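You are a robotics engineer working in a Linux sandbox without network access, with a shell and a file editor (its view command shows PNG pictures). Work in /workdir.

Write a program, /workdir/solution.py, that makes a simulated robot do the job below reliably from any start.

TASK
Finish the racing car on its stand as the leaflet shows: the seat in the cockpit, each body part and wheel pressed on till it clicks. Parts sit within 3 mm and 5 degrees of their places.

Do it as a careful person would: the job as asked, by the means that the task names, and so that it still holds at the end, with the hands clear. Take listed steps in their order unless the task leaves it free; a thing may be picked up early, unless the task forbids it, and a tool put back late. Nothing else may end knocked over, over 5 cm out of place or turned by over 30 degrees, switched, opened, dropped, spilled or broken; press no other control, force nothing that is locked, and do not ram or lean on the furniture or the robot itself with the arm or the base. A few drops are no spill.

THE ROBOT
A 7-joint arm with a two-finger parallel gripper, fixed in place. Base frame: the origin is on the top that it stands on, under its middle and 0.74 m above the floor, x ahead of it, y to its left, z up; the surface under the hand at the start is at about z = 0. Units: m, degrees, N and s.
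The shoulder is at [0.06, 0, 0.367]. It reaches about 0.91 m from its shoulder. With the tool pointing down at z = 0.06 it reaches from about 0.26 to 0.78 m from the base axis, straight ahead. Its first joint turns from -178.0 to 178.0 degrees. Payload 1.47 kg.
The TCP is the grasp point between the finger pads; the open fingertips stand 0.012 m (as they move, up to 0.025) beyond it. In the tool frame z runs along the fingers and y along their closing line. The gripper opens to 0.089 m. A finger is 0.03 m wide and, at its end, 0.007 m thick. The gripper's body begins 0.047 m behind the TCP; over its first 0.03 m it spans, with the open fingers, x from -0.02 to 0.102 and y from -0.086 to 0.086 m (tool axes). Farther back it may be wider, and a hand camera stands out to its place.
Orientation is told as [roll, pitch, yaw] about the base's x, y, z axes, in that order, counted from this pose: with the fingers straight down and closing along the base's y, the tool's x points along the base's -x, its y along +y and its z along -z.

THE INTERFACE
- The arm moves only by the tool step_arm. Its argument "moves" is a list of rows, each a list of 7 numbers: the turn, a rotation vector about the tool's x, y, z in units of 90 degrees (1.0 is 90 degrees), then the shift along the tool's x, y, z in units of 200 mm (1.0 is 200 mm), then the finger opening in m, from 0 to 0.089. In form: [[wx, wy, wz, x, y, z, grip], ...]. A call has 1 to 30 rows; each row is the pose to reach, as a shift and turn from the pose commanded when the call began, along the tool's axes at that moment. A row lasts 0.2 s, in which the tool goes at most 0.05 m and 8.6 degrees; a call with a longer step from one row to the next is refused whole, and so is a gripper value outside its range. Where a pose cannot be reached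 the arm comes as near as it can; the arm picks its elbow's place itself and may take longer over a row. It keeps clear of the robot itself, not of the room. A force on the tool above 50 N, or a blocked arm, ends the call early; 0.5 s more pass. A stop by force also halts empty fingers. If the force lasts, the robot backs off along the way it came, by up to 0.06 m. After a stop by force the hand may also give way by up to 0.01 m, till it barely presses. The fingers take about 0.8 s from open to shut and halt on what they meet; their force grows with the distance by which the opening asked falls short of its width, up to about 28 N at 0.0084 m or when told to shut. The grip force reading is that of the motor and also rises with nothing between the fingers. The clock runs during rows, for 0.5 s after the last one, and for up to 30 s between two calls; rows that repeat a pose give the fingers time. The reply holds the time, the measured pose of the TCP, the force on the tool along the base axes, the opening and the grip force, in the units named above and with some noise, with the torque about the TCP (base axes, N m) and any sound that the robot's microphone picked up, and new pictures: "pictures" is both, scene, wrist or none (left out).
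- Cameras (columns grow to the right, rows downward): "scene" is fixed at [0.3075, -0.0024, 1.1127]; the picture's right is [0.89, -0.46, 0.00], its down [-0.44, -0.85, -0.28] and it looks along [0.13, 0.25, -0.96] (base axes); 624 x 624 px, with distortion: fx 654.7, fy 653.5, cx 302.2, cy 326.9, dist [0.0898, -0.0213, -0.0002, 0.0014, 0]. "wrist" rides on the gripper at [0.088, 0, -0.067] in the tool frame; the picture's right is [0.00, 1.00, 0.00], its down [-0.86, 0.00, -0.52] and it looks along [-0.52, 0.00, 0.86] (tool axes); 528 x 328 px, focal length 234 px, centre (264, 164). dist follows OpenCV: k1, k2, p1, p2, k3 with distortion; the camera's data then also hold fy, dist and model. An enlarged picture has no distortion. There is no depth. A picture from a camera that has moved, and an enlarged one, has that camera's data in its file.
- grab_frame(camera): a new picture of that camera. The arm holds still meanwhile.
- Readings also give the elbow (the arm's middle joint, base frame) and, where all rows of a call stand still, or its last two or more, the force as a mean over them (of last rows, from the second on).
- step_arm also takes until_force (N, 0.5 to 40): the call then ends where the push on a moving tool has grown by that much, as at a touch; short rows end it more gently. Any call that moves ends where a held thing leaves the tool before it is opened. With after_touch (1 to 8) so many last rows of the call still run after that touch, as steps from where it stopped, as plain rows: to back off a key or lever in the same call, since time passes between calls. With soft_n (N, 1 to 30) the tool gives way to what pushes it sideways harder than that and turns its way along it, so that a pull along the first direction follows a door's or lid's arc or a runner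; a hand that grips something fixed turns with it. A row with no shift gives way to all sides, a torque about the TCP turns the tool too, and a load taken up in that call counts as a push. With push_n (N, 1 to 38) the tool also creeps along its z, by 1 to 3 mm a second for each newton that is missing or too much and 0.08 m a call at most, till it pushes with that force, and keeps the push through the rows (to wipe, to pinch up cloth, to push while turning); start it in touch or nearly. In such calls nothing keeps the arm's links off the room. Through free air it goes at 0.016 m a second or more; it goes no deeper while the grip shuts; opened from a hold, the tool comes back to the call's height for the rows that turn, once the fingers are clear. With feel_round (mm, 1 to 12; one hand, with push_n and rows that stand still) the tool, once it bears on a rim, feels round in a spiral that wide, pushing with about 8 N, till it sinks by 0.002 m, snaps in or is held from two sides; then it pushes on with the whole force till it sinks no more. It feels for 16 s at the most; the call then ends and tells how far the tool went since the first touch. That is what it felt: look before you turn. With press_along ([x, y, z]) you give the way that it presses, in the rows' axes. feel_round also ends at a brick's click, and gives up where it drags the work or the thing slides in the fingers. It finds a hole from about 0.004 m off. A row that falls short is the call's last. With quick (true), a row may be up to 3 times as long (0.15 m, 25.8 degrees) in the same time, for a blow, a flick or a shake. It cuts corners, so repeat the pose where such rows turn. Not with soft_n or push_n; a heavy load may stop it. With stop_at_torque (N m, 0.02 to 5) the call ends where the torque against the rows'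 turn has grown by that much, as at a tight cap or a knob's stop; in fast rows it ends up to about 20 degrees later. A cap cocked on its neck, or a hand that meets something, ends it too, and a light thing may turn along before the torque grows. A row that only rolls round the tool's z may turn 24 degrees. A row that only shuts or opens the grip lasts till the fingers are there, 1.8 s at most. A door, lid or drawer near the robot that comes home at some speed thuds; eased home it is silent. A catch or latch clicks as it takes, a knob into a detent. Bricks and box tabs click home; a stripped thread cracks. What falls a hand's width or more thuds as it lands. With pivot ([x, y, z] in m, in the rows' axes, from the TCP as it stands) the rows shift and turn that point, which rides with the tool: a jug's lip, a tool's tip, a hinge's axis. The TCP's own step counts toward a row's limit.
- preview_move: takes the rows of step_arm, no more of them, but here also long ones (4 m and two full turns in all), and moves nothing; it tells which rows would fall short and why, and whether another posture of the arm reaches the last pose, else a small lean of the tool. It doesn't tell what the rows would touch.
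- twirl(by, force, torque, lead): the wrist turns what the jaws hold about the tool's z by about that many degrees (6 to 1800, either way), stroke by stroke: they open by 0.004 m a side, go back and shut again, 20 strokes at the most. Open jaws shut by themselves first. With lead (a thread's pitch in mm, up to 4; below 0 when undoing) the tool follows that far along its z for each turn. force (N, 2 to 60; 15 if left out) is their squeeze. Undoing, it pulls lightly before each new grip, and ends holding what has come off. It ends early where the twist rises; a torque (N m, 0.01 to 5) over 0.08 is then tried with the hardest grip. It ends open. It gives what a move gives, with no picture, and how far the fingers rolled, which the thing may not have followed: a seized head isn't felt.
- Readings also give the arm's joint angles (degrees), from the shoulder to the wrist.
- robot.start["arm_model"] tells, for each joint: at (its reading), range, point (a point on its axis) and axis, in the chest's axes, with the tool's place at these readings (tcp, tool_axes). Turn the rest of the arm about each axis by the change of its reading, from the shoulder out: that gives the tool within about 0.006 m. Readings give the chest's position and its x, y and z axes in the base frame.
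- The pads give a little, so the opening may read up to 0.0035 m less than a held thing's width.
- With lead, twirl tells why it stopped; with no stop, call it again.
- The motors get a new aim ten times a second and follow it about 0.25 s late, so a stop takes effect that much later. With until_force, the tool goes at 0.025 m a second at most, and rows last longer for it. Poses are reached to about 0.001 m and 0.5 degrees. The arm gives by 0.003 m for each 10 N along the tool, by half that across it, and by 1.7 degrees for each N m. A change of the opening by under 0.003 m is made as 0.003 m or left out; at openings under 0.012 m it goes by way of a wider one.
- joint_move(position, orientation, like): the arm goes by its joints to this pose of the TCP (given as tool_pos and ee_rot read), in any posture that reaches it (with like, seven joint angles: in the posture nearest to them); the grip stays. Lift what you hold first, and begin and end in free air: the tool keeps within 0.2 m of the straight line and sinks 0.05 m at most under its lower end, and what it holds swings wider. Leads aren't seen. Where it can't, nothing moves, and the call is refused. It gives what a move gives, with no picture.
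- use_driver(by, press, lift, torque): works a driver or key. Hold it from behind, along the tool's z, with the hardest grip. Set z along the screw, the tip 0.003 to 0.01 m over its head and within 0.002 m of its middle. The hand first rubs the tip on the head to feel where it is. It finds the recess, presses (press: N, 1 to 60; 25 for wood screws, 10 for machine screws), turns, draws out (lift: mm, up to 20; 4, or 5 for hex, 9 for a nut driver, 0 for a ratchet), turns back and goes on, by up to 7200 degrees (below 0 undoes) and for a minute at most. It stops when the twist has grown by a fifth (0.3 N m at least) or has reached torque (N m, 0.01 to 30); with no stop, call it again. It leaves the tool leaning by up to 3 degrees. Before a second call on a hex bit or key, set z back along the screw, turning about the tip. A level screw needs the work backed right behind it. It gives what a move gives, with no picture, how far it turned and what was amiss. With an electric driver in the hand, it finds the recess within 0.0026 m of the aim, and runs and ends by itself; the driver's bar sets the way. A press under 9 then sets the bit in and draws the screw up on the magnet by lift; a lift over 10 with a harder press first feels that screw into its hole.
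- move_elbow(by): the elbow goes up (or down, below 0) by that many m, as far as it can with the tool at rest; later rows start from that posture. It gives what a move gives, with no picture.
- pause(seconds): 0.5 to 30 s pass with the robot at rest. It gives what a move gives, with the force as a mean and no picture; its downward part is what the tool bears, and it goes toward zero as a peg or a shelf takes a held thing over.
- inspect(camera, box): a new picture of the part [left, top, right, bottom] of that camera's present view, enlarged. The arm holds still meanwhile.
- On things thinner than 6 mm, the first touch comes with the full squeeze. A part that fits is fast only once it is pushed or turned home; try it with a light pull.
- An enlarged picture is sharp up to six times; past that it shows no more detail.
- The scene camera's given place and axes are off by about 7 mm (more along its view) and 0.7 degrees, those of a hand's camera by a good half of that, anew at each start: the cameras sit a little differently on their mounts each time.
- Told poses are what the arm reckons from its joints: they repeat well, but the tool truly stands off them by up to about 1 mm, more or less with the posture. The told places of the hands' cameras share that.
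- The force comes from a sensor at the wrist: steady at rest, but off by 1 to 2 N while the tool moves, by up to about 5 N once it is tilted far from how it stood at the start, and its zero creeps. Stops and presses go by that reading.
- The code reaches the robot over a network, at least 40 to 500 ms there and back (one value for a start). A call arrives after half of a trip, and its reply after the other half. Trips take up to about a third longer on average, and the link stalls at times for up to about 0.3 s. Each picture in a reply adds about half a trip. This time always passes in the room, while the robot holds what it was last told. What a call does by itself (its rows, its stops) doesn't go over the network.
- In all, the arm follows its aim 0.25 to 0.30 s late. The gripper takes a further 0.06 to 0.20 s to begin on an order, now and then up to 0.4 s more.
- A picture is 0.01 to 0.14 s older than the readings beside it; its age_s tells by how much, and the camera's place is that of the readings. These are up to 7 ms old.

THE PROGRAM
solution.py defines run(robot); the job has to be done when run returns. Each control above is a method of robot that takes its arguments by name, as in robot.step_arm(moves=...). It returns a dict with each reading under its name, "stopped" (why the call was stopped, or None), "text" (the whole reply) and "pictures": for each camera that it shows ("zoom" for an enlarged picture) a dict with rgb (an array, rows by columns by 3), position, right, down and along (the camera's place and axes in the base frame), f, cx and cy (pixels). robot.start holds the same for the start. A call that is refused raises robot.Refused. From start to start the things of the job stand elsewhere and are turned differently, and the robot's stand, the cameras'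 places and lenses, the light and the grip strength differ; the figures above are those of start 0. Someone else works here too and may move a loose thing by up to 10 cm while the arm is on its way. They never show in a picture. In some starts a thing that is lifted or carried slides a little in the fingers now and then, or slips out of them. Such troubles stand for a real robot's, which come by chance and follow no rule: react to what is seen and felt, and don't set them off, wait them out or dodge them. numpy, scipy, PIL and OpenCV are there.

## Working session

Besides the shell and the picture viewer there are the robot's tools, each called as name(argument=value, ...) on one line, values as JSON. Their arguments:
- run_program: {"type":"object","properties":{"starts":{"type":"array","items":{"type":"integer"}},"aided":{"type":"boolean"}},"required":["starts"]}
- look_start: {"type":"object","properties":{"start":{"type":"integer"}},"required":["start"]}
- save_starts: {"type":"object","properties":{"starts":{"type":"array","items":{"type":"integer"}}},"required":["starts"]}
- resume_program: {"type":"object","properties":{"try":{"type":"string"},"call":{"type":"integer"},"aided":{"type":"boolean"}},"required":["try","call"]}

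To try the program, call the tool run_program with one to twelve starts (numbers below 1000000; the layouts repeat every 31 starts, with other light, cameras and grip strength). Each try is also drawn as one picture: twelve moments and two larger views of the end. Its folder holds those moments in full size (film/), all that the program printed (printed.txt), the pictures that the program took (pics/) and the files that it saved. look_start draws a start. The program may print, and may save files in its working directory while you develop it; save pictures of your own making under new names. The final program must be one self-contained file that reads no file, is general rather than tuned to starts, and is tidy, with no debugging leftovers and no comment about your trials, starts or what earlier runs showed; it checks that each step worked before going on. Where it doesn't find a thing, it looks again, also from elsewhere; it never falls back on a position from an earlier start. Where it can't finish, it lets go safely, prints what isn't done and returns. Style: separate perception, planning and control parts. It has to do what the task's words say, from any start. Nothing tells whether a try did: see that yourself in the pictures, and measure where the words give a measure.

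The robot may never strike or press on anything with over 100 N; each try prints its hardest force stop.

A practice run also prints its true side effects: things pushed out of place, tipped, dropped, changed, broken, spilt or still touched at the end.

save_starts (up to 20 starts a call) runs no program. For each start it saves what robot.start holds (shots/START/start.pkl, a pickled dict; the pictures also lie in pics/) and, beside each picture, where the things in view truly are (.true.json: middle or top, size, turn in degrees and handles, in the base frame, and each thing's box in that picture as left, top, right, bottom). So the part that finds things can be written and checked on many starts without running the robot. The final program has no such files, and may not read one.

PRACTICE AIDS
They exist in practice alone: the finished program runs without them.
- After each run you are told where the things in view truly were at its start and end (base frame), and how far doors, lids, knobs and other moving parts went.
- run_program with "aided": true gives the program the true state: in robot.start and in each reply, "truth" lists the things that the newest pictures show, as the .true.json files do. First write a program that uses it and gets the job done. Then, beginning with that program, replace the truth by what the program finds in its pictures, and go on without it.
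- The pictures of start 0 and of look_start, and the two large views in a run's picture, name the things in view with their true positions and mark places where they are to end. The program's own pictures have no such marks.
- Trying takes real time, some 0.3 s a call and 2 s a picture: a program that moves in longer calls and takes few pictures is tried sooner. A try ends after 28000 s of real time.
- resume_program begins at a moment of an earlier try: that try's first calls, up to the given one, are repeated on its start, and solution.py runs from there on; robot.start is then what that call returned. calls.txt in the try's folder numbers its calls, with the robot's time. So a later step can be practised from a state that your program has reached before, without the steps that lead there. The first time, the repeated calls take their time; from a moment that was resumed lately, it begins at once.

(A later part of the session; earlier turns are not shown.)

View /workdir/v/scenes0.png

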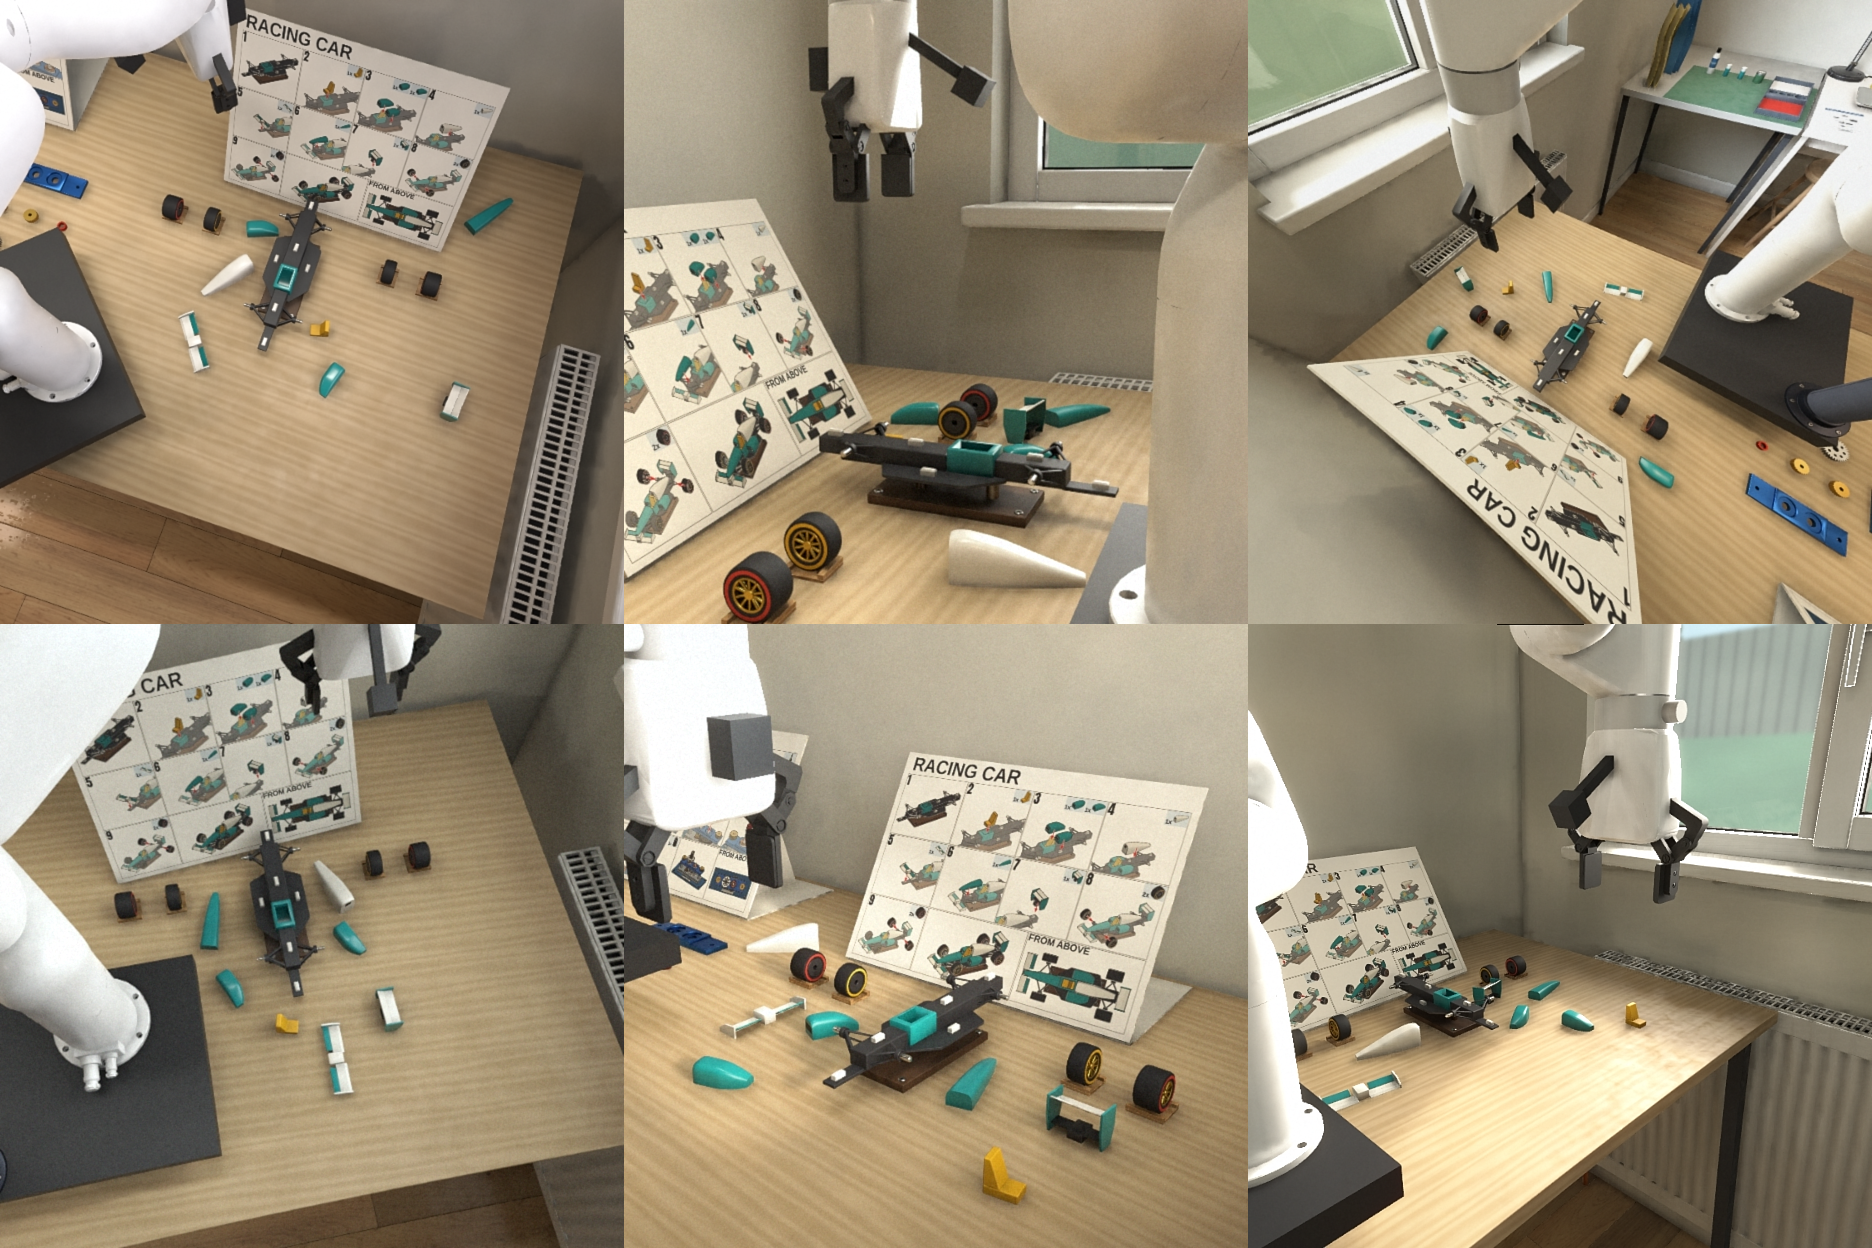

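View /workdir/v/scenes1.png

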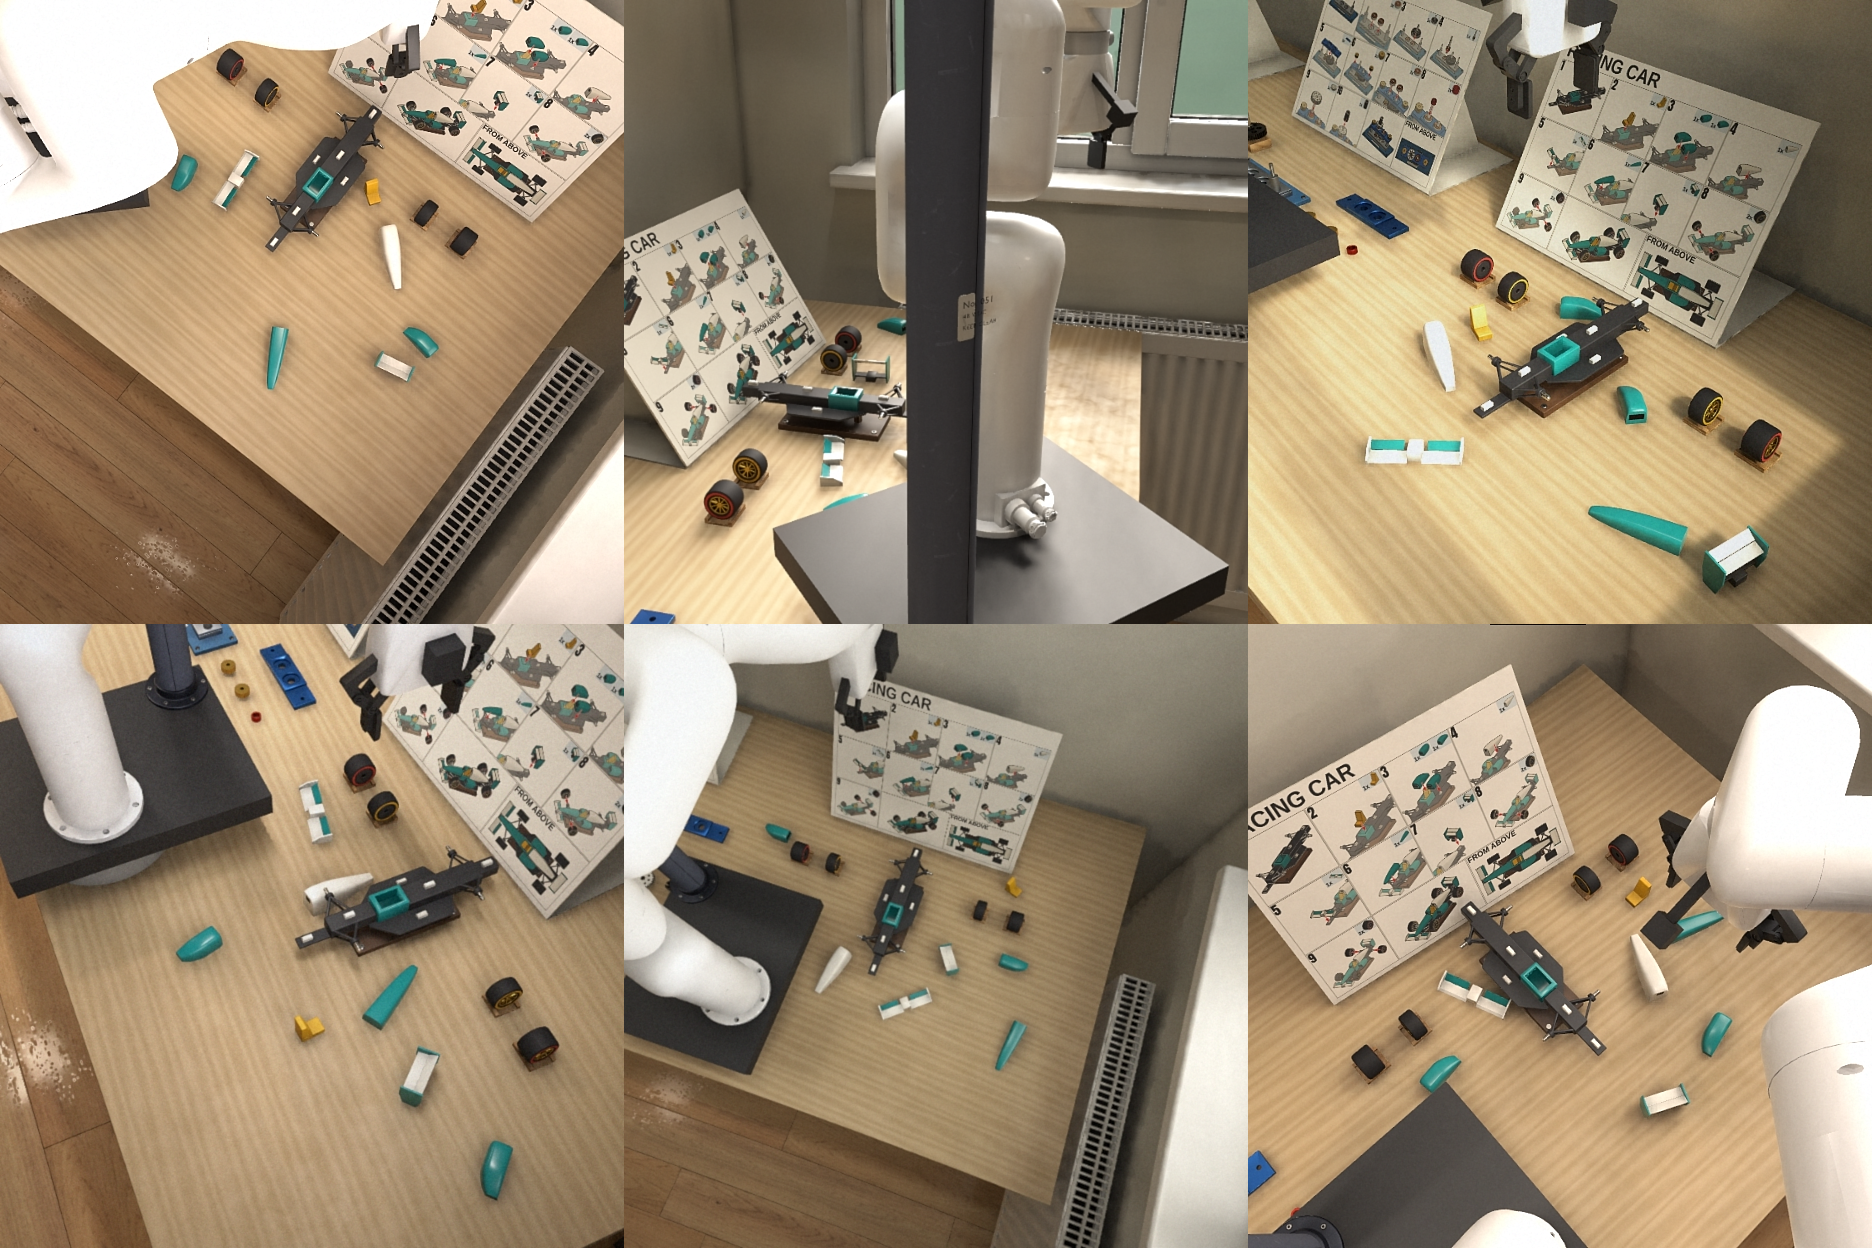

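```bash
cd /workdir; mkdir -p dev; cat > dev/base.py <<'EOF'
import numpy as np, cv2, pickle, time
from scipy.spatial.transform import Rotation as Rot
DOWN = np.diag([-1.0, 1.0, -1.0])
def rot_of(e): return Rot.from_euler('xyz', e, degrees=True).as_matrix() @ DOWN
def euler_of(R): return Rot.from_matrix(R @ DOWN).as_euler('xyz', degrees=True)
class Arm:
    def __init__(s, robot):
        s.r = robot; s.last = robot.start; s.grip = min(0.089, robot.start['gripper_width']); s.n = 0; s.log=[]
    @property
    def p(s): return np.array(s.last['tool_pos'])
    @property
    def R(s): return rot_of(s.last['ee_rot'])
    def rows(s, p, R, speed=0.045, grip=None):
        g = s.grip if grip is None else grip
        d = s.R.T @ (np.asarray(p) - s.p); w = Rot.from_matrix(s.R.T @ R).as_rotvec(degrees=True)
        n = int(max(1, np.ceil(np.linalg.norm(d) / speed), np.ceil(np.linalg.norm(w) / 8.4)))
        return [[*(w * k / n / 90), *(d * k / n / 0.2), g] for k in range(1, n + 1)]
    def go(s, p, R, speed=0.045, grip=None, **kw):
        if grip is not None: s.grip = grip
        rows = s.rows(p, R, speed)
        s.last = s.r.step_arm(moves=[[float(x) for x in r] for r in rows[:30]], **kw)
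        if s.last['stopped']: print('stopped', s.last['text'])
        return s.last
    def hold(s, n=2, grip=None, **kw):
        if grip is not None: s.grip = grip
        s.last = s.r.step_arm(moves=[[0,0,0,0,0,0,s.grip]]*n, **kw)
        return s.last
    def save(s, rep, name):
        for c, pic in rep['pictures'].items():
            d = dict(pic); d['tool_pos'] = rep.get('tool_pos'); d['ee_rot'] = rep.get('ee_rot'); d['truth'] = rep.get('truth'); d['width']=rep.get('gripper_width'); d['joints']=rep.get('joint angles')
            pickle.dump(d, open(f'{name}.pkl', 'wb'))
    def zoom(s, box, name, cam='wrist'):
        rep = s.r.inspect(camera=cam, box=[int(round(b)) for b in box]); s.save(rep, name); return rep
    def frame(s, name, cam='wrist'):
        rep = s.r.grab_frame(camera=cam); s.save(rep, name); return rep
CAM_P = np.array([0.088, 0, -0.067]); 
a = np.radians(31.2)
CAM_R = np.array([[0, 1, 0], [-np.cos(a), 0, -np.sin(a)], [-np.sin(a), 0, np.cos(a)]]).T
def pose_looking(target, dist, yaw, pitch=0.0, roll=0.0):
    R = Rot.from_euler('z', yaw, degrees=True).as_matrix() @ rot_of([roll, pitch, 0])
    return np.asarray(target) - R @ (CAM_P + CAM_R[:, 2] * dist), R
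EOF
cat dev/base.py > solution.py; cat >> solution.py <<'EOF'
def run(robot):
    A = Arm(robot)
    print(robot.start.keys())
    r = A.zoom([270, 120, 590, 420], 'leaf', 'scene'); print(r.keys(), r['text'], {k:(v.shape if k=='rgb' else v) for k,v in r['pictures']['zoom'].items()})
    for i,b in enumerate([[270,145,430,260],[410,160,590,300],[225,220,400,370],[360,240,560,420]]):
        A.zoom(b, f'leaf{i}', 'scene')
    A.zoom([190,340,390,480],'chassis_s','scene')
    c = np.array([0.42, 0.30, 0.04])
    for k,(yaw,pitch) in enumerate([(0,0),(0,25),(90,0)]):
        p,R = pose_looking(c, 0.27, yaw, pitch)
        print(p, euler_of(R))
        A.go(p,R); print(A.last['text'])
        r=A.frame(f'w{k}'); print(r['text'])
        r=A.zoom([100,62,428,266], f'z{k}'); print(r['text'], {k:(v.shape if k=='rgb' else v) for k,v in r['pictures']['zoom'].items()})
EOF
```

```text
(no output)
```

run_program(starts=[25], aided=true)

```text
start 25: the program ran to its end; ended at 13 s after 15 calls; force stops 0; side effects: none; picture: runs/004_start25/film.png
truly, at the start (base frame, m): racing seat middle [0.62, 0.177, 0.018], turned 100.0 degrees; front aerofoil middle [0.219, 0.264, 0.008], turned -94.0 degrees; nose cone middle [0.5, 0.306, 0.009], turned -165.0 degrees; left side pod middle [0.301, 0.296, 0.012], turned -23.0 degrees; right side pod middle [0.295, 0.143, 0.012], turned -73.0 degrees; engine cowl middle [0.069, 0.432, 0.018], turned 137.0 degrees; tail spoiler middle [0.628, 0.29, 0.021], turned -179.0 degrees; yellow-ringed slick tyre middle [0.256, 0.375, 0.024], turned 0.0 degrees; red-ringed slick tyre middle [0.18, 0.375, 0.024], turned 0.0 degrees; yellow-ringed slick tyre middle [0.584, 0.375, 0.024], turned 0.0 degrees; red-ringed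 slick tyre middle [0.66, 0.375, 0.024], turned 0.0 degrees
truly, at the end (base frame, m): racing seat middle [0.62, 0.177, 0.018], turned 100.0 degrees; front aerofoil middle [0.219, 0.264, 0.008], turned -94.0 degrees; nose cone middle [0.5, 0.306, 0.009], turned -165.0 degrees; left side pod middle [0.301, 0.296, 0.012], turned -23.0 degrees; right side pod middle [0.295, 0.143, 0.012], turned -73.0 degrees; engine cowl middle [0.069, 0.432, 0.018], turned 137.0 degrees; tail spoiler middle [0.628, 0.29, 0.021], turned -179.0 degrees; yellow-ringed slick tyre middle [0.256, 0.375, 0.024], turned 0.0 degrees; red-ringed slick tyre middle [0.18, 0.375, 0.024], turned 0.0 degrees; yellow-ringed slick tyre middle [0.584, 0.375, 0.024], turned 0.0 degrees; red-ringed slick tyre middle [0.66, 0.375, 0.024], turned 0.0 degrees; car leaflet middle [0.371, 0.564, 0.133], turned 3.0 degrees
, 'cy': 423.2, 'age_s': 0.033, 'rgb': (624, 624, 3)}
[0.36813271 0.3        0.20394835] [0. 0. 0.]
t: 5.0
tool_pos: [0.3684, 0.3006, 0.2041]
ee_rot: [-0.3, 0.0, -0.2]
force: [0.1, 0.4, 0.3]
moment: [-0.04, 0.02, -0.01]
gripper_width: 0.0887
finger_force: 0.0
joint angles: [114.3, 10.6, -70.3, 134.6, 14.4, 42.9, -146.2]
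elbow: [0.076, 0.085, 0.6519]
joints allow a turn about the tool's z of: [280.0, -30.0]
chest position: [0.0, -0.0002, 0.367]
chest axes: [[1.0, 0.0001, 0.0], [-0.0001, 1.0, 0.0], [0.0, 0.0, 1.0]]
taken
1.61 times; it has an f, cx and cy of its own {'position': array([0.2816, 0.3007, 0.272 ]), 'right': array([ 2.6e-03,  1.0e+00, -9.0e-04]), 'down': array([ 0.8568, -0.0018,  0.5156]), 'along': array([ 0.5155, -0.0021, -0.8568]), 'f': 375.9, 'cx': 264.0, 'cy': 164.0, 'age_s': 0.043, 'rgb': (328, 528, 3)}
[0.44227984 0.3        0.21050773] [ 0. 25.  0.]
t: 7.4
tool_pos: [0.442, 0.2999, 0.2099]
ee_rot: [0.3, 24.9, 0.4]
force: [0.2, 0.1, -0.4]
moment: [0.0, 0.1, -0.01]
gripper_width: 0.0887
finger_force: 0.0
joint angles: [70.7, 36.7, -48.2, 97.9, 36.2, 84.0, -170.1]
elbow: [0.1639, 0.1789, 0.5808]
joints allow a turn about the tool's z of: [360.0, -10.0]
chest position: [0.0, -0.0002, 0.367]
chest axes: [[1.0, 0.0, 0.0], [0.0, 1.0, 0.0], [0.0, 0.0, 1.0]]
taken
1.61 times; it has an f, cx and cy of its own {'position': array([0.392 , 0.2985, 0.3085]), 'right': array([-0.0045,  1.    ,  0.0065]), 'down': array([0.9942, 0.0038, 0.1081]), 'along': array([ 0.1081,  0.007 , -0.9941]), 'f': 375.9, 'cx': 264.0, 'cy': 164.0, 'age_s': 0.028, 'rgb': (328, 528, 3)}
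[0.42       0.24813271 0.20394835] [ 0.  0. 90.]
t: 11.8
tool_pos: [0.423, 0.2524, 0.2054]
ee_rot: [1.6, 1.6, 81.7]
force: [0.2, 0.1, 0.1]
moment: [-0.02, 0.03, -0.01]
gripper_width: 0.0887
finger_force: 0.0
joint angles: [-36.1, 99.8, 107.9, 123.1, -86.7, 111.8, -175.3]
elbow: [0.3248, -0.1321, 0.3332]
out of reach, approached as far as the arm can: row 11 (row 11: joint 7 at its end (1 is at the shoulder); short by 0.005 m and 8.0 degrees)
joints allow a turn about the tool's z of: [350.0, 0.0]
chest position: [0.0, -0.0002, 0.367]
chest axes: [[1.0, 0.0, 0.0], [0.0, 1.0, 0.0], [0.0, 0.0, 1.0]]
taken
1.61 times; it has an f, cx and cy of its own {'position': array([0.4122, 0.1684, 0.2753]), 'right': array([-0.9892,  0.1433,  0.0293]), 'down': array([0.1391, 0.8601, 0.4906]), 'along': array([ 0.0451,  0.4895, -0.8708]), 'f': 375.9, 'cx': 264.0, 'cy': 164.0, 'age_s': 0.045, 'rgb': (328, 528, 3)}
```

```bash
cd /workdir; ls runs/004_start25 runs/004_start25/*/; cat runs/004_start25/calls.txt; head -c 1500 runs/004_start25/printed.txt; cat > dev/mont.py <<'EOF'
import sys,pickle,numpy as np,cv2
def load(f):
    if f.endswith('.pkl'): return pickle.load(open(f,'rb'))['rgb']
    return cv2.imread(f)[...,::-1]
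def mont(ims,cols,out,scale=1):
    h=max(i.shape[0] for i in ims); w=max(i.shape[1] for i in ims)
    rows=(len(ims)+cols-1)//cols
    W=np.zeros((rows*h,cols*w,3),np.uint8)
    for k,i in enumerate(ims):
        if i.ndim==2: i=np.dstack([i]*3)
        W[(k//cols)*h:(k//cols)*h+i.shape[0],(k%cols)*w:(k%cols)*w+i.shape[1]]=i
    if scale!=1: W=cv2.resize(W,None,fx=scale,fy=scale,interpolation=cv2.INTER_AREA if scale<1 else cv2.INTER_CUBIC)
    cv2.imwrite(out,W[...,::-1])
if __name__=='__main__':
    mont([load(f) for f in sys.argv[4:]],int(sys.argv[2]),sys.argv[1],float(sys.argv[3]))
EOF
R=runs/004_start25; python3 dev/mont.py v/a.png 2 1 $R/leaf[0-3].pkl; python3 dev/mont.py v/b.png 3 1 $R/w?.pkl $R/z?.pkl
```

```text
runs/004_start25:
calls.txt
chassis_s.pkl
film
film.png
leaf.pkl
leaf0.pkl
leaf1.pkl
leaf2.pkl
leaf3.pkl
pics
printed.txt
solution.py
w0.pkl
w1.pkl
w2.pkl
z0.pkl
z1.pkl
z2.pkl

runs/004_start25/film/:
00_0s.png
01_0s.png
02_5s.png
03_5s.png
04_5s.png
05_5s.png
06_12s.png
07_12s.png
08_12s.png
09_12s.png
10_13s.png
11_13s.png

runs/004_start25/pics/:
000_scene.json
000_scene.png
000_wrist.json
000_wrist.png
001_zoom.json
001_zoom.png
002_zoom.json
002_zoom.png
003_zoom.json
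003_zoom.png
004_zoom.json
004_zoom.png
005_zoom.json
005_zoom.png
006_zoom.json
006_zoom.png
008_wrist.json
008_wrist.png
010_zoom.json
010_zoom.png
012_wrist.json
012_wrist.png
013_zoom.json
013_zoom.png
016_wrist.json
016_wrist.png
017_zoom.json
017_zoom.png
1 0.2 s inspect
2 0.7 s inspect
3 1.2 s inspect
4 1.6 s inspect
5 2.1 s inspect
6 2.6 s inspect
7 5.0 s step_arm
8 5.3 s grab_frame
9 5.7 s inspect
10 7.4 s step_arm
11 7.7 s grab_frame
12 8.2 s inspect
13 11.8 s step_arm
14 12.1 s grab_frame
15 12.6 s inspect
dict_keys(['stopped', 'text', 't', 'tool_pos', 'ee_rot', 'force', 'moment', 'gripper_width', 'finger_force', 'joint angles', 'elbow', 'chest position', 'chest axes', 'truth', 'pictures', 'arm_model'])
dict_keys(['stopped', 'text', '1.97 times; it has an f, cx and cy of its own', 'truth', 'pictures']) 1.97 times; it has an f, cx and cy of its own {'position': array([ 0.9478, -0.3313,  0.4659]), 'right': array([0.7815, 0.6239, 0.    ]), 'down': array([ 0.2305, -0.2888, -0.9292]), 'along': array([-0.5798,  0.7262, -0.3695]), 'f': 1692.1, 'cx': 63.3, 'cy': 423.2, 'age_s': 0.033, 'rgb': (624, 624, 3)}
[0.36813271 0.3        0.20394835] [0. 0. 0.]
t: 5.0
tool_pos: [0.3684, 0.3006, 0.2041]
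ee_rot: [-0.3, 0.0, -0.2]
force: [0.1, 0.4, 0.3]
moment: [-0.04, 0.02, -0.01]
gripper_width: 0.0887
finger_force: 0.0
joint angles: [114.3, 10.6, -70.3, 134.6, 14.4, 42.9, -146.2]
elbow: [0.076, 0.085, 0.6519]
joints allow a turn about the tool's z of: [280.0, -30.0]
chest position: [0.0, -0.0002, 0.367]
chest axes: [[1.0, 0.0001, 0.0], [-0.0001, 1.0, 0.0], [0.0, 0.0, 1.0]]
taken
1.61 times; it has an f, cx and cy of its own {'position': array([0.2816, 0.3007, 0.272 ]), 'right': array([ 2.6e-03,  1.0e+00, -9.0e-04]), 'down': array([ 0.8568, -0.0018,  0.5156]), 'along': array([ 0.5155, -0.0021, -0.8568]), 'f': 375.9, 'cx': 264.0, 'cy': 164.0, 'age_s': 0.043, 'rgb': (328, 528, 3)}
[0.44227984 0.3        0.21050773] [ 0. 25.  0.]
t: 7.4
tool_pos: [0.442, 0.2999, 0.2099]
ee_rot: [0.3, 24.9, 0.4]
force
```

View /workdir/v/a.png

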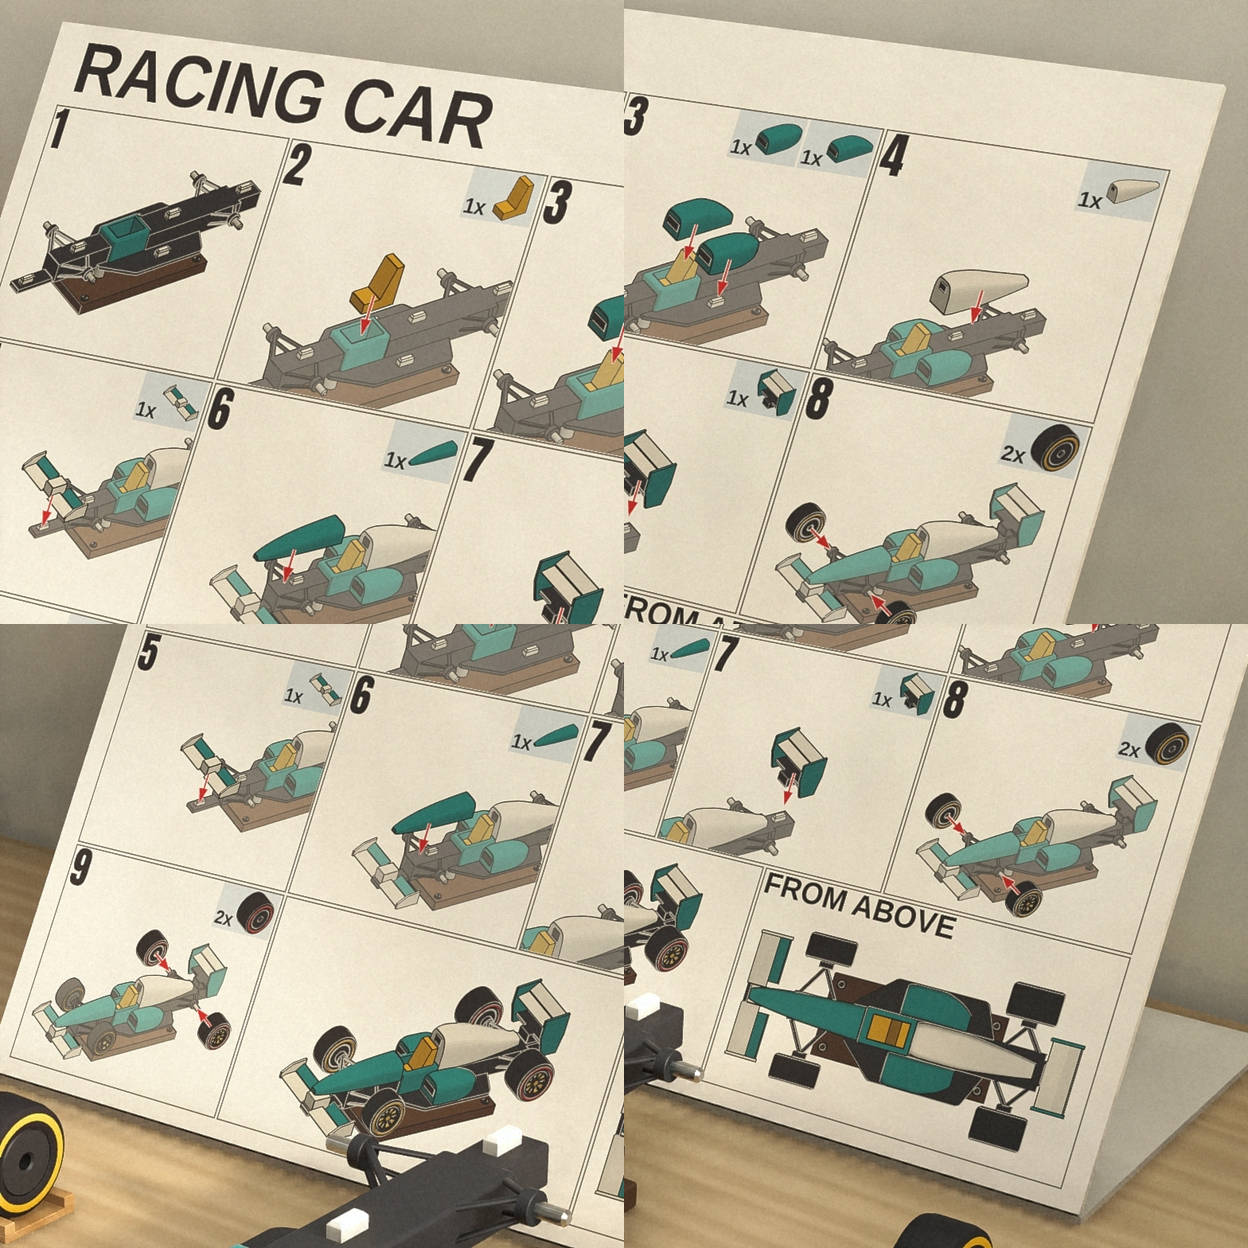

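View /workdir/v/b.png

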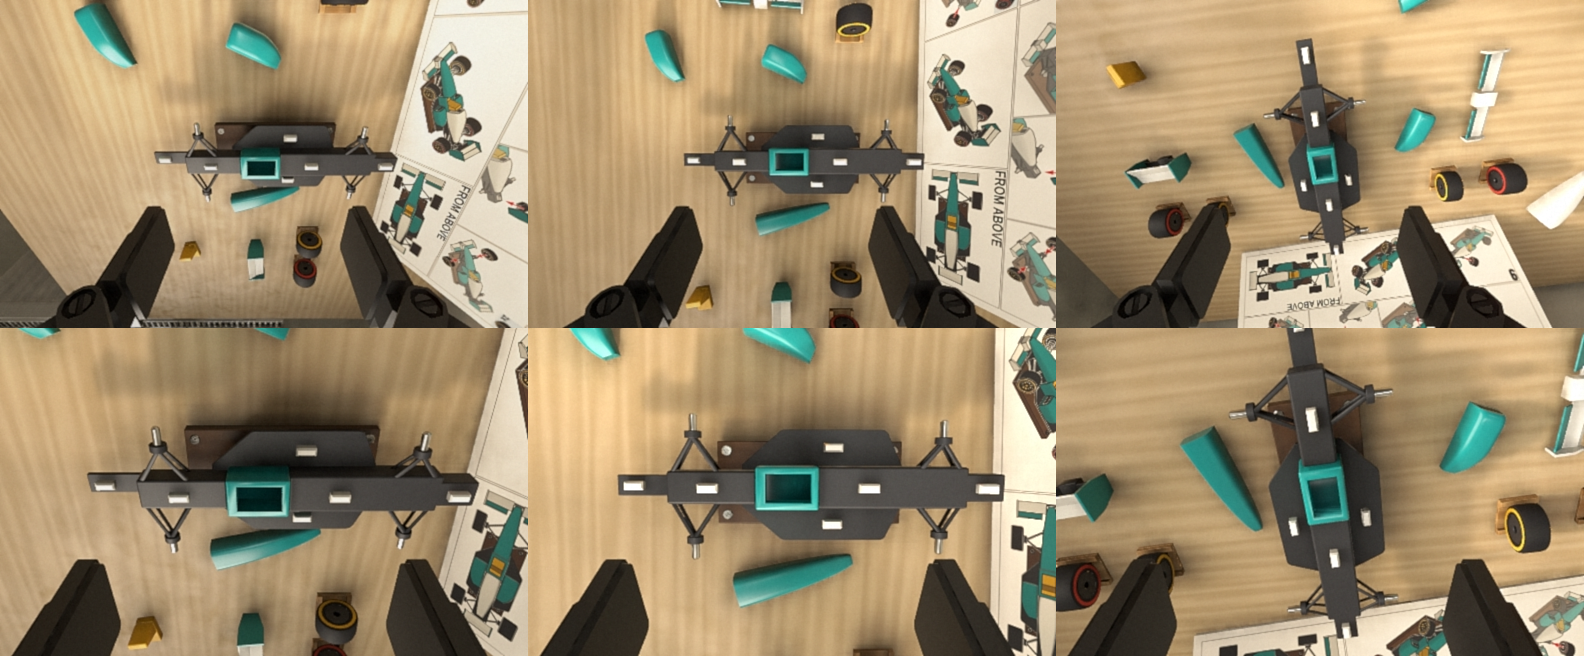

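```bash
cd /workdir; cat > dev/layouts.py <<'EOF'
import pickle,json,numpy as np,cv2
def things(s):
    T={}
    for c in ('scene','wrist'):
        for t in json.load(open(f'/workdir/shots/{s}/pics/000_{c}.true.json'))['things']:
            T[(t['name'],tuple(t['centre']))]=t
    return list(T.values())
if __name__=='__main__':
    tiles=[]
    for s in range(31):
        T=things(s); im=np.full((330,330,3),255,np.uint8)
        ty=[t for t in T if 'tyre' in t['name']]; c=np.mean([t['centre'][:2] for t in ty],0); a=np.radians(ty[0]['yaw'])
        Rw=np.array([[np.cos(a),np.sin(a)],[-np.sin(a),np.cos(a)]])
        def px(p):
            q=Rw@(np.array(p[:2])-c); return (int(165+q[0]*380),int(95-q[1]*380))
        out=[]
        for t in T:
            r=np.hypot(t['centre'][0]-0.06,t['centre'][1])
            if (r>0.69 or r<0.24) and 'leaf' not in t['name']: out.append(f"{t['name'].split()[-2][:5]}{t['name'].split()[-1][:4]} {r:.3f}")
            y=np.radians(t['yaw']); R=np.array([[np.cos(y),-np.sin(y)],[np.sin(y),np.cos(y)]]); sx,sy=t['size'][:2]
            if 'tyre' in t['name']: sx,sy=t['size'][2],t['size'][0]
            P=[px(np.array(t['centre'][:2])+R@np.array([i*sx/2,j*sy/2])) for i,j in((1,1),(1,-1),(-1,-1),(-1,1))]
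            col={'seat':(0,160,255),'cowl':(150,150,150),'tyre':(0,0,0),'pod':(160,160,0),'cone':(0,160,0),'aerofoil':(255,0,255),'spoiler':(0,0,255)}.get(t['name'].split()[-1],(255,0,0))
            cv2.polylines(im,[np.array(P)],True,col,1)
        cv2.circle(im,px([0.06,0]),4,(0,0,0),-1); cv2.circle(im,px([0.06,0]),int(0.716*380),(200,200,200),1); cv2.circle(im,px([0.06,0]),int(0.2*380),(200,200,200),1)
        cv2.line(im,(165,95-int(0.085*380)),(165,95+int(0.2*380)),(0,0,0),3)
        cv2.putText(im,str(s),(5,20),0,0.6,(0,0,0)); cv2.rectangle(im,(0,0),(329,329),(0,0,0)); tiles.append(im[...,::-1])
        print(s,np.round(c,3),ty[0]['yaw'],out)
    from mont import mont
    mont(tiles,7,'/workdir/v/a.png',0.8)
EOF
cd dev; python3 layouts.py
```

```text
0 [0.37  0.325] 0.0 ['nosecone 0.773']
1 [0.42  0.375] 0.0 ['tailspoi 0.713', 'slicktyre 0.708']
2 [0.32  0.375] 0.0 ['tailspoi 0.711']
3 [0.32  0.375] 0.0 ['engincowl 0.227', 'tailspoi 0.693']
4 [0.42  0.375] 0.0 ['racinseat 0.709', 'slicktyre 0.708']
5 [0.37  0.275] 0.0 []
6 [0.37  0.375] 0.0 ['racinseat 0.727', 'nosecone 0.719']
7 [0.37  0.325] 0.0 []
8 [0.37  0.375] 0.0 ['sidepod 0.212']
9 [0.42  0.375] 0.0 ['racinseat 0.726', 'slicktyre 0.708']
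10 [0.37  0.325] 0.0 ['sidepod 0.189', 'sidepod 0.727']
11 [0.42  0.375] 0.0 ['racinseat 0.768', 'nosecone 0.716', 'slicktyre 0.708']
12 [0.37  0.325] 0.0 ['nosecone 0.725']
13 [0.491 0.039] -45.0 ['frontaero 0.194', 'nosecone 0.774']
14 [ 0.375 -0.32 ] -90.0 []
15 [0.27  0.325] 0.0 ['engincowl 0.165']
16 [0.42  0.325] 0.0 ['nosecone 0.217']
17 [0.32  0.325] 0.0 []
18 [0.37  0.325] 0.0 ['frontaero 0.225']
19 [0.42  0.375] 0.0 ['nosecone 0.746', 'slicktyre 0.708']
20 [0.47  0.375] 0.0 ['tailspoi 0.757', 'slicktyre 0.750']
21 [0.42  0.375] 0.0 ['slicktyre 0.708']
22 [0.32  0.325] 0.0 ['frontaero 0.225', 'sidepod 0.701', 'engincowl 0.233']
23 [ 0.275 -0.27 ] -90.0 ['nosecone 0.235', 'sidepod 0.181', 'slicktyre 0.240', 'slicktyre 0.217']
24 [0.32  0.375] 0.0 ['sidepod 0.208']
25 [0.42  0.375] 0.0 ['slicktyre 0.708']
26 [0.47  0.325] 0.0 ['frontaero 0.234', 'slicktyre 0.727']
27 [0.37  0.275] 0.0 ['frontaero 0.226']
28 [ 0.456 -0.067] -45.0 ['frontaero 0.226', 'sidepod 0.144']
29 [0.491 0.039] -45.0 ['sidepod 0.201', 'engincowl 0.225']
30 [0.37  0.325] 0.0 ['engincowl 0.195']
```

View /workdir/v/a.png

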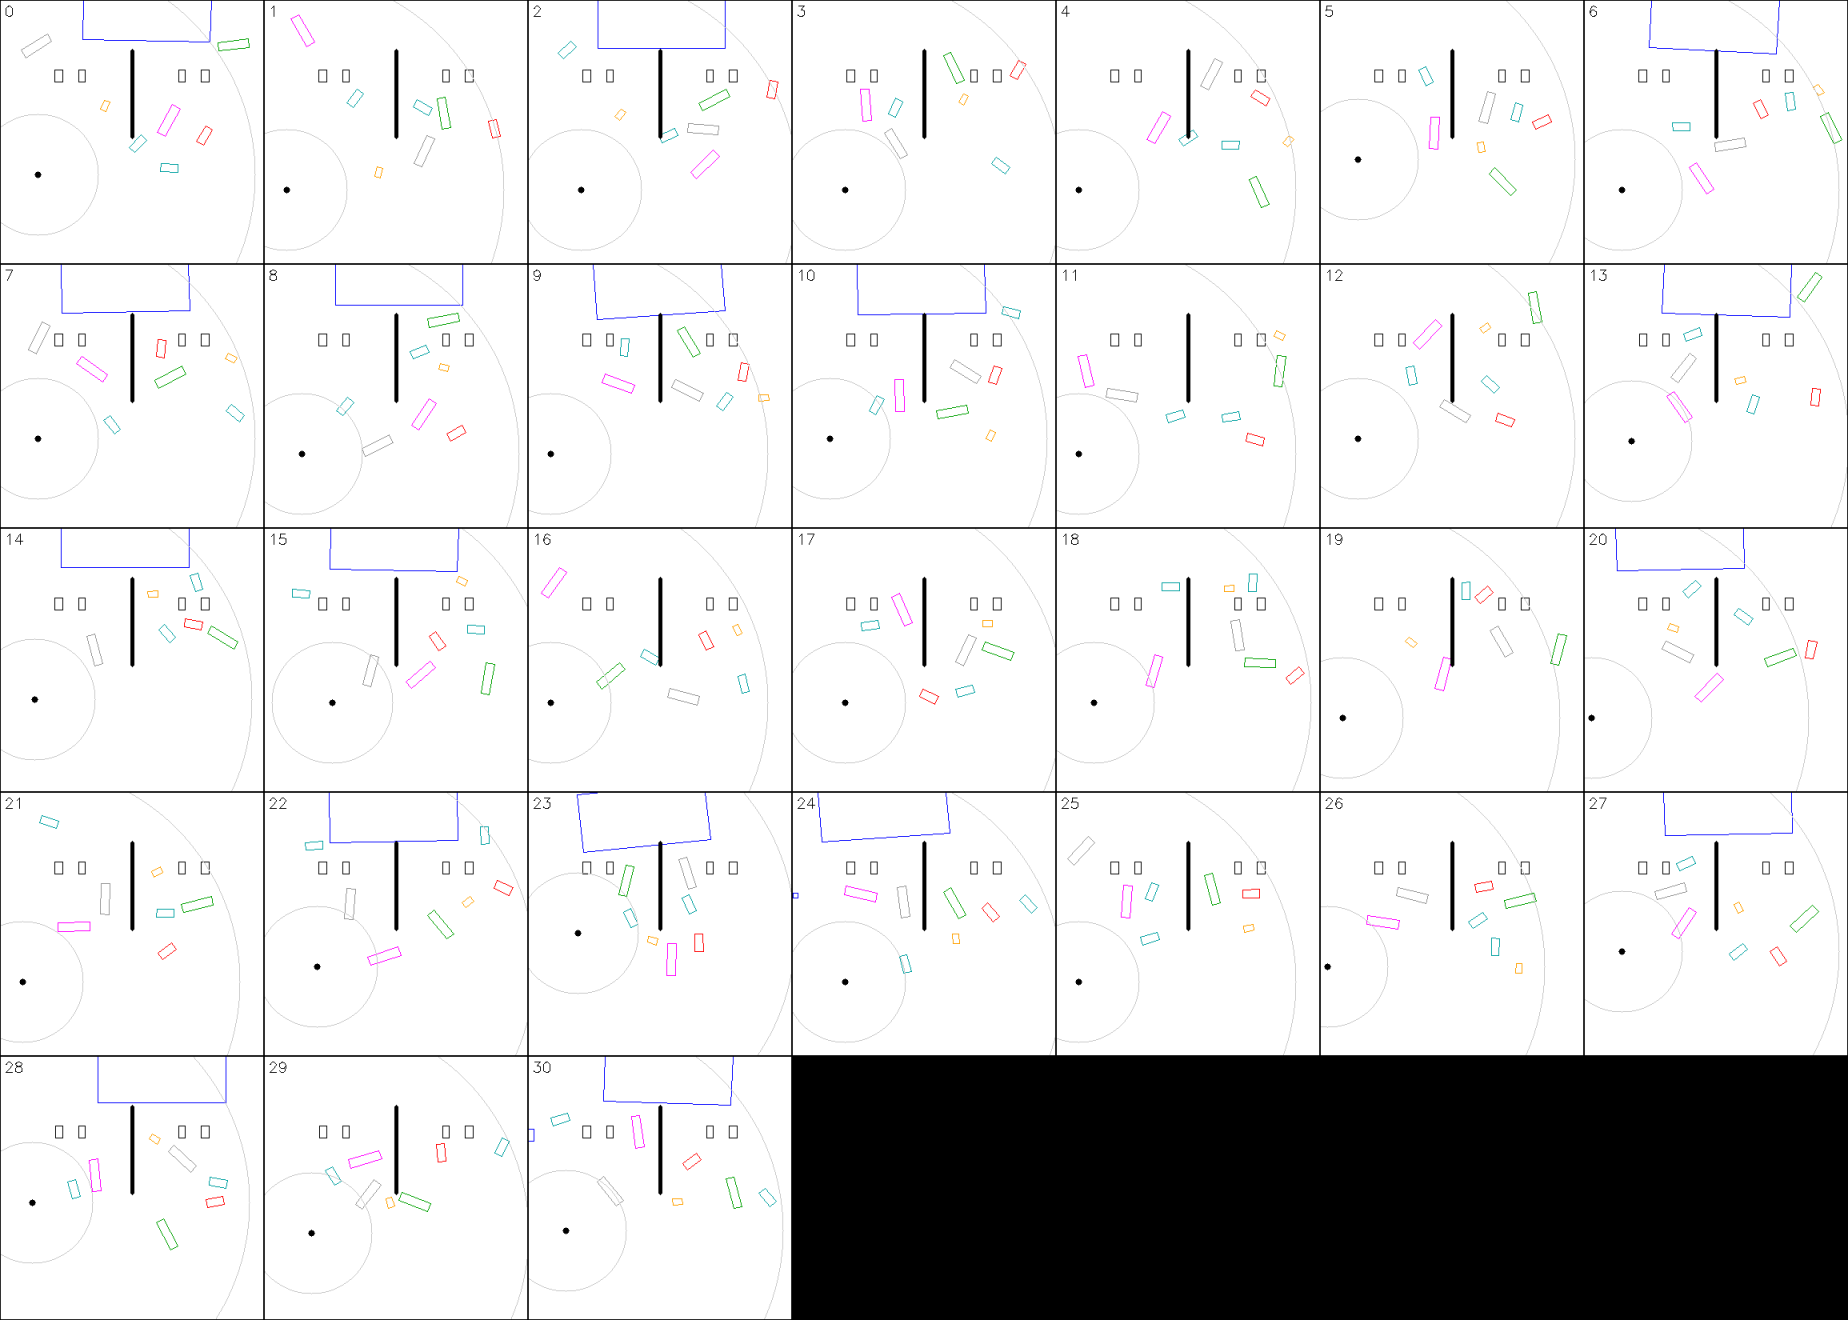

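```bash
cd /workdir; cat >> dev/base.py <<'EOF'
class Kin:
    def __init__(s, start):
        m = start['arm_model']; s.at = np.array(m['at']); s.lim = np.array(m['range']); 
        C = np.array(start['chest axes']).T; c = np.array(start['chest position'])
        s.pt = np.array(m['point']) @ C.T + c; s.ax = np.array(m['axis']) @ C.T; s.ax /= np.linalg.norm(s.ax, axis=1)[:, None]
        s.tcp = C @ np.array(m['tcp']) + c; s.R0 = C @ np.array(m['tool_axes']).T
    def fk(s, q):
        R = np.eye(3); t = np.zeros(3); P = []; A = []
        for i in range(7):
            P.append(R @ s.pt[i] + t); A.append(R @ s.ax[i])
            Q = cv2.Rodrigues(s.ax[i] * np.radians(q[i] - s.at[i]))[0]
            t = t + R @ (s.pt[i] - Q @ s.pt[i]); R = R @ Q
        return R @ s.tcp + t, R @ s.R0, np.array(P), np.array(A)
    def ik(s, p, R, q0=None):
        if q0 is None:
            az = np.degrees(np.arctan2(p[1], p[0] - 0.06)); yaw = np.degrees(np.arctan2(-R[0,1], R[1,1]))
            q0 = [az, 10, 0, 110, 0, 70, (az - yaw) % 360 - 180]
        q = np.array(q0, float)
        for it in range(60):
            p1, R1, P, A = s.fk(q)
            e = np.r_[p - p1, 0.3 * cv2.Rodrigues(R @ R1.T)[0].ravel()]
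            J = np.vstack([np.cross(A, p1 - P).T, 0.3 * A.T])
            Ji = J.T @ np.linalg.inv(J @ J.T + 1e-4 * np.eye(6))
            z = np.zeros(7); z[2] = -np.radians(q[2]) * 0.5 * (it < 40)
            dq = Ji @ e + (np.eye(7) - Ji @ J) @ z
            dq *= min(1, 0.4 / max(1e-9, np.abs(dq).max()))
            q = q + np.degrees(dq); q[6] = (q[6] + 180) % 360 - 180
            q = np.clip(q, s.lim[:, 0], s.lim[:, 1])
        return q, np.linalg.norm(e)
def jgo(A, K, p, R):
    q, e = K.ik(p, R)
    if e > 0.002: print('no ik', np.round(p,3), np.round(euler_of(R)), e); return False
    try:
        A.last = A.r.joint_move(position=[float(x) for x in p], orientation=[float(x) for x in euler_of(R)], like=[float(x) for x in q])
    except A.r.Refused as ex:
        print('refused', ex); return False
    print('jgo', np.round(q), A.last['joint angles'], A.last['t'], A.last['stopped'])
    return True
def project(pic, X):
    d = np.atleast_2d(X) - pic['position']; z = d @ pic['along']
    return np.c_[pic['cx'] + pic['f'] * (d @ pic['right']) / z, pic['cy'] + pic['f'] * (d @ pic['down']) / z]
EOF
cat dev/base.py > solution.py; cat >> solution.py <<'EOF'
def run(robot):
    A = Arm(robot); K = Kin(robot.start)
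    T = {t['name']+str(i): t for i,t in enumerate(robot.start['truth']['things'] if isinstance(robot.start['truth'],dict) else robot.start['truth'])}
    print(T.keys())
    def up():
        if A.p[2] < 0.2: A.go([A.p[0], A.p[1], 0.2], A.R)
    def visit(c, dist, yaw, pitch):
        p, R = pose_looking(c, dist, yaw, pitch)
        if K.ik(p, R)[1] > 0.002: return False
        up()
        if not jgo(A, K, np.r_[p[:2], max(p[2],0.2)], R): return False
        A.go(p, R); A.hold(2); return True
    c = np.array([0.42, 0.315, 0.045]); k = 0
    for yaw, pitch in [(0,31),(0,0),(0,-25),(-45,0),(-180,31),(-180,0),(-180,-25),(-225,0),(-270,31),(-270,0),(-270,-25),(-310,0)]:
        if visit(c, 0.2, yaw, pitch):
            A.frame(f'c{k:02d}_w')
            pic = A.frame(f'c{k:02d}_w')['pictures']['wrist'] if False else pickle.load(open(f'c{k:02d}_w.pkl','rb'))
            for j, dy in enumerate([-0.1, 0, 0.1]):
                u, v = project(pic, c + [0, dy, 0])[0]
                w, h = (176, 110) if abs(np.sin(np.radians(yaw))) < 0.5 else (200, 124)
                u = np.clip(u, w/2, 528 - w/2); v = np.clip(v, h/2, 328 - h/2)
                A.zoom([u - w/2, v - h/2, u + w/2, v + h/2], f'c{k:02d}_z{j}')
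        k += 1
    up()
EOF
```

```text
(no output)
```

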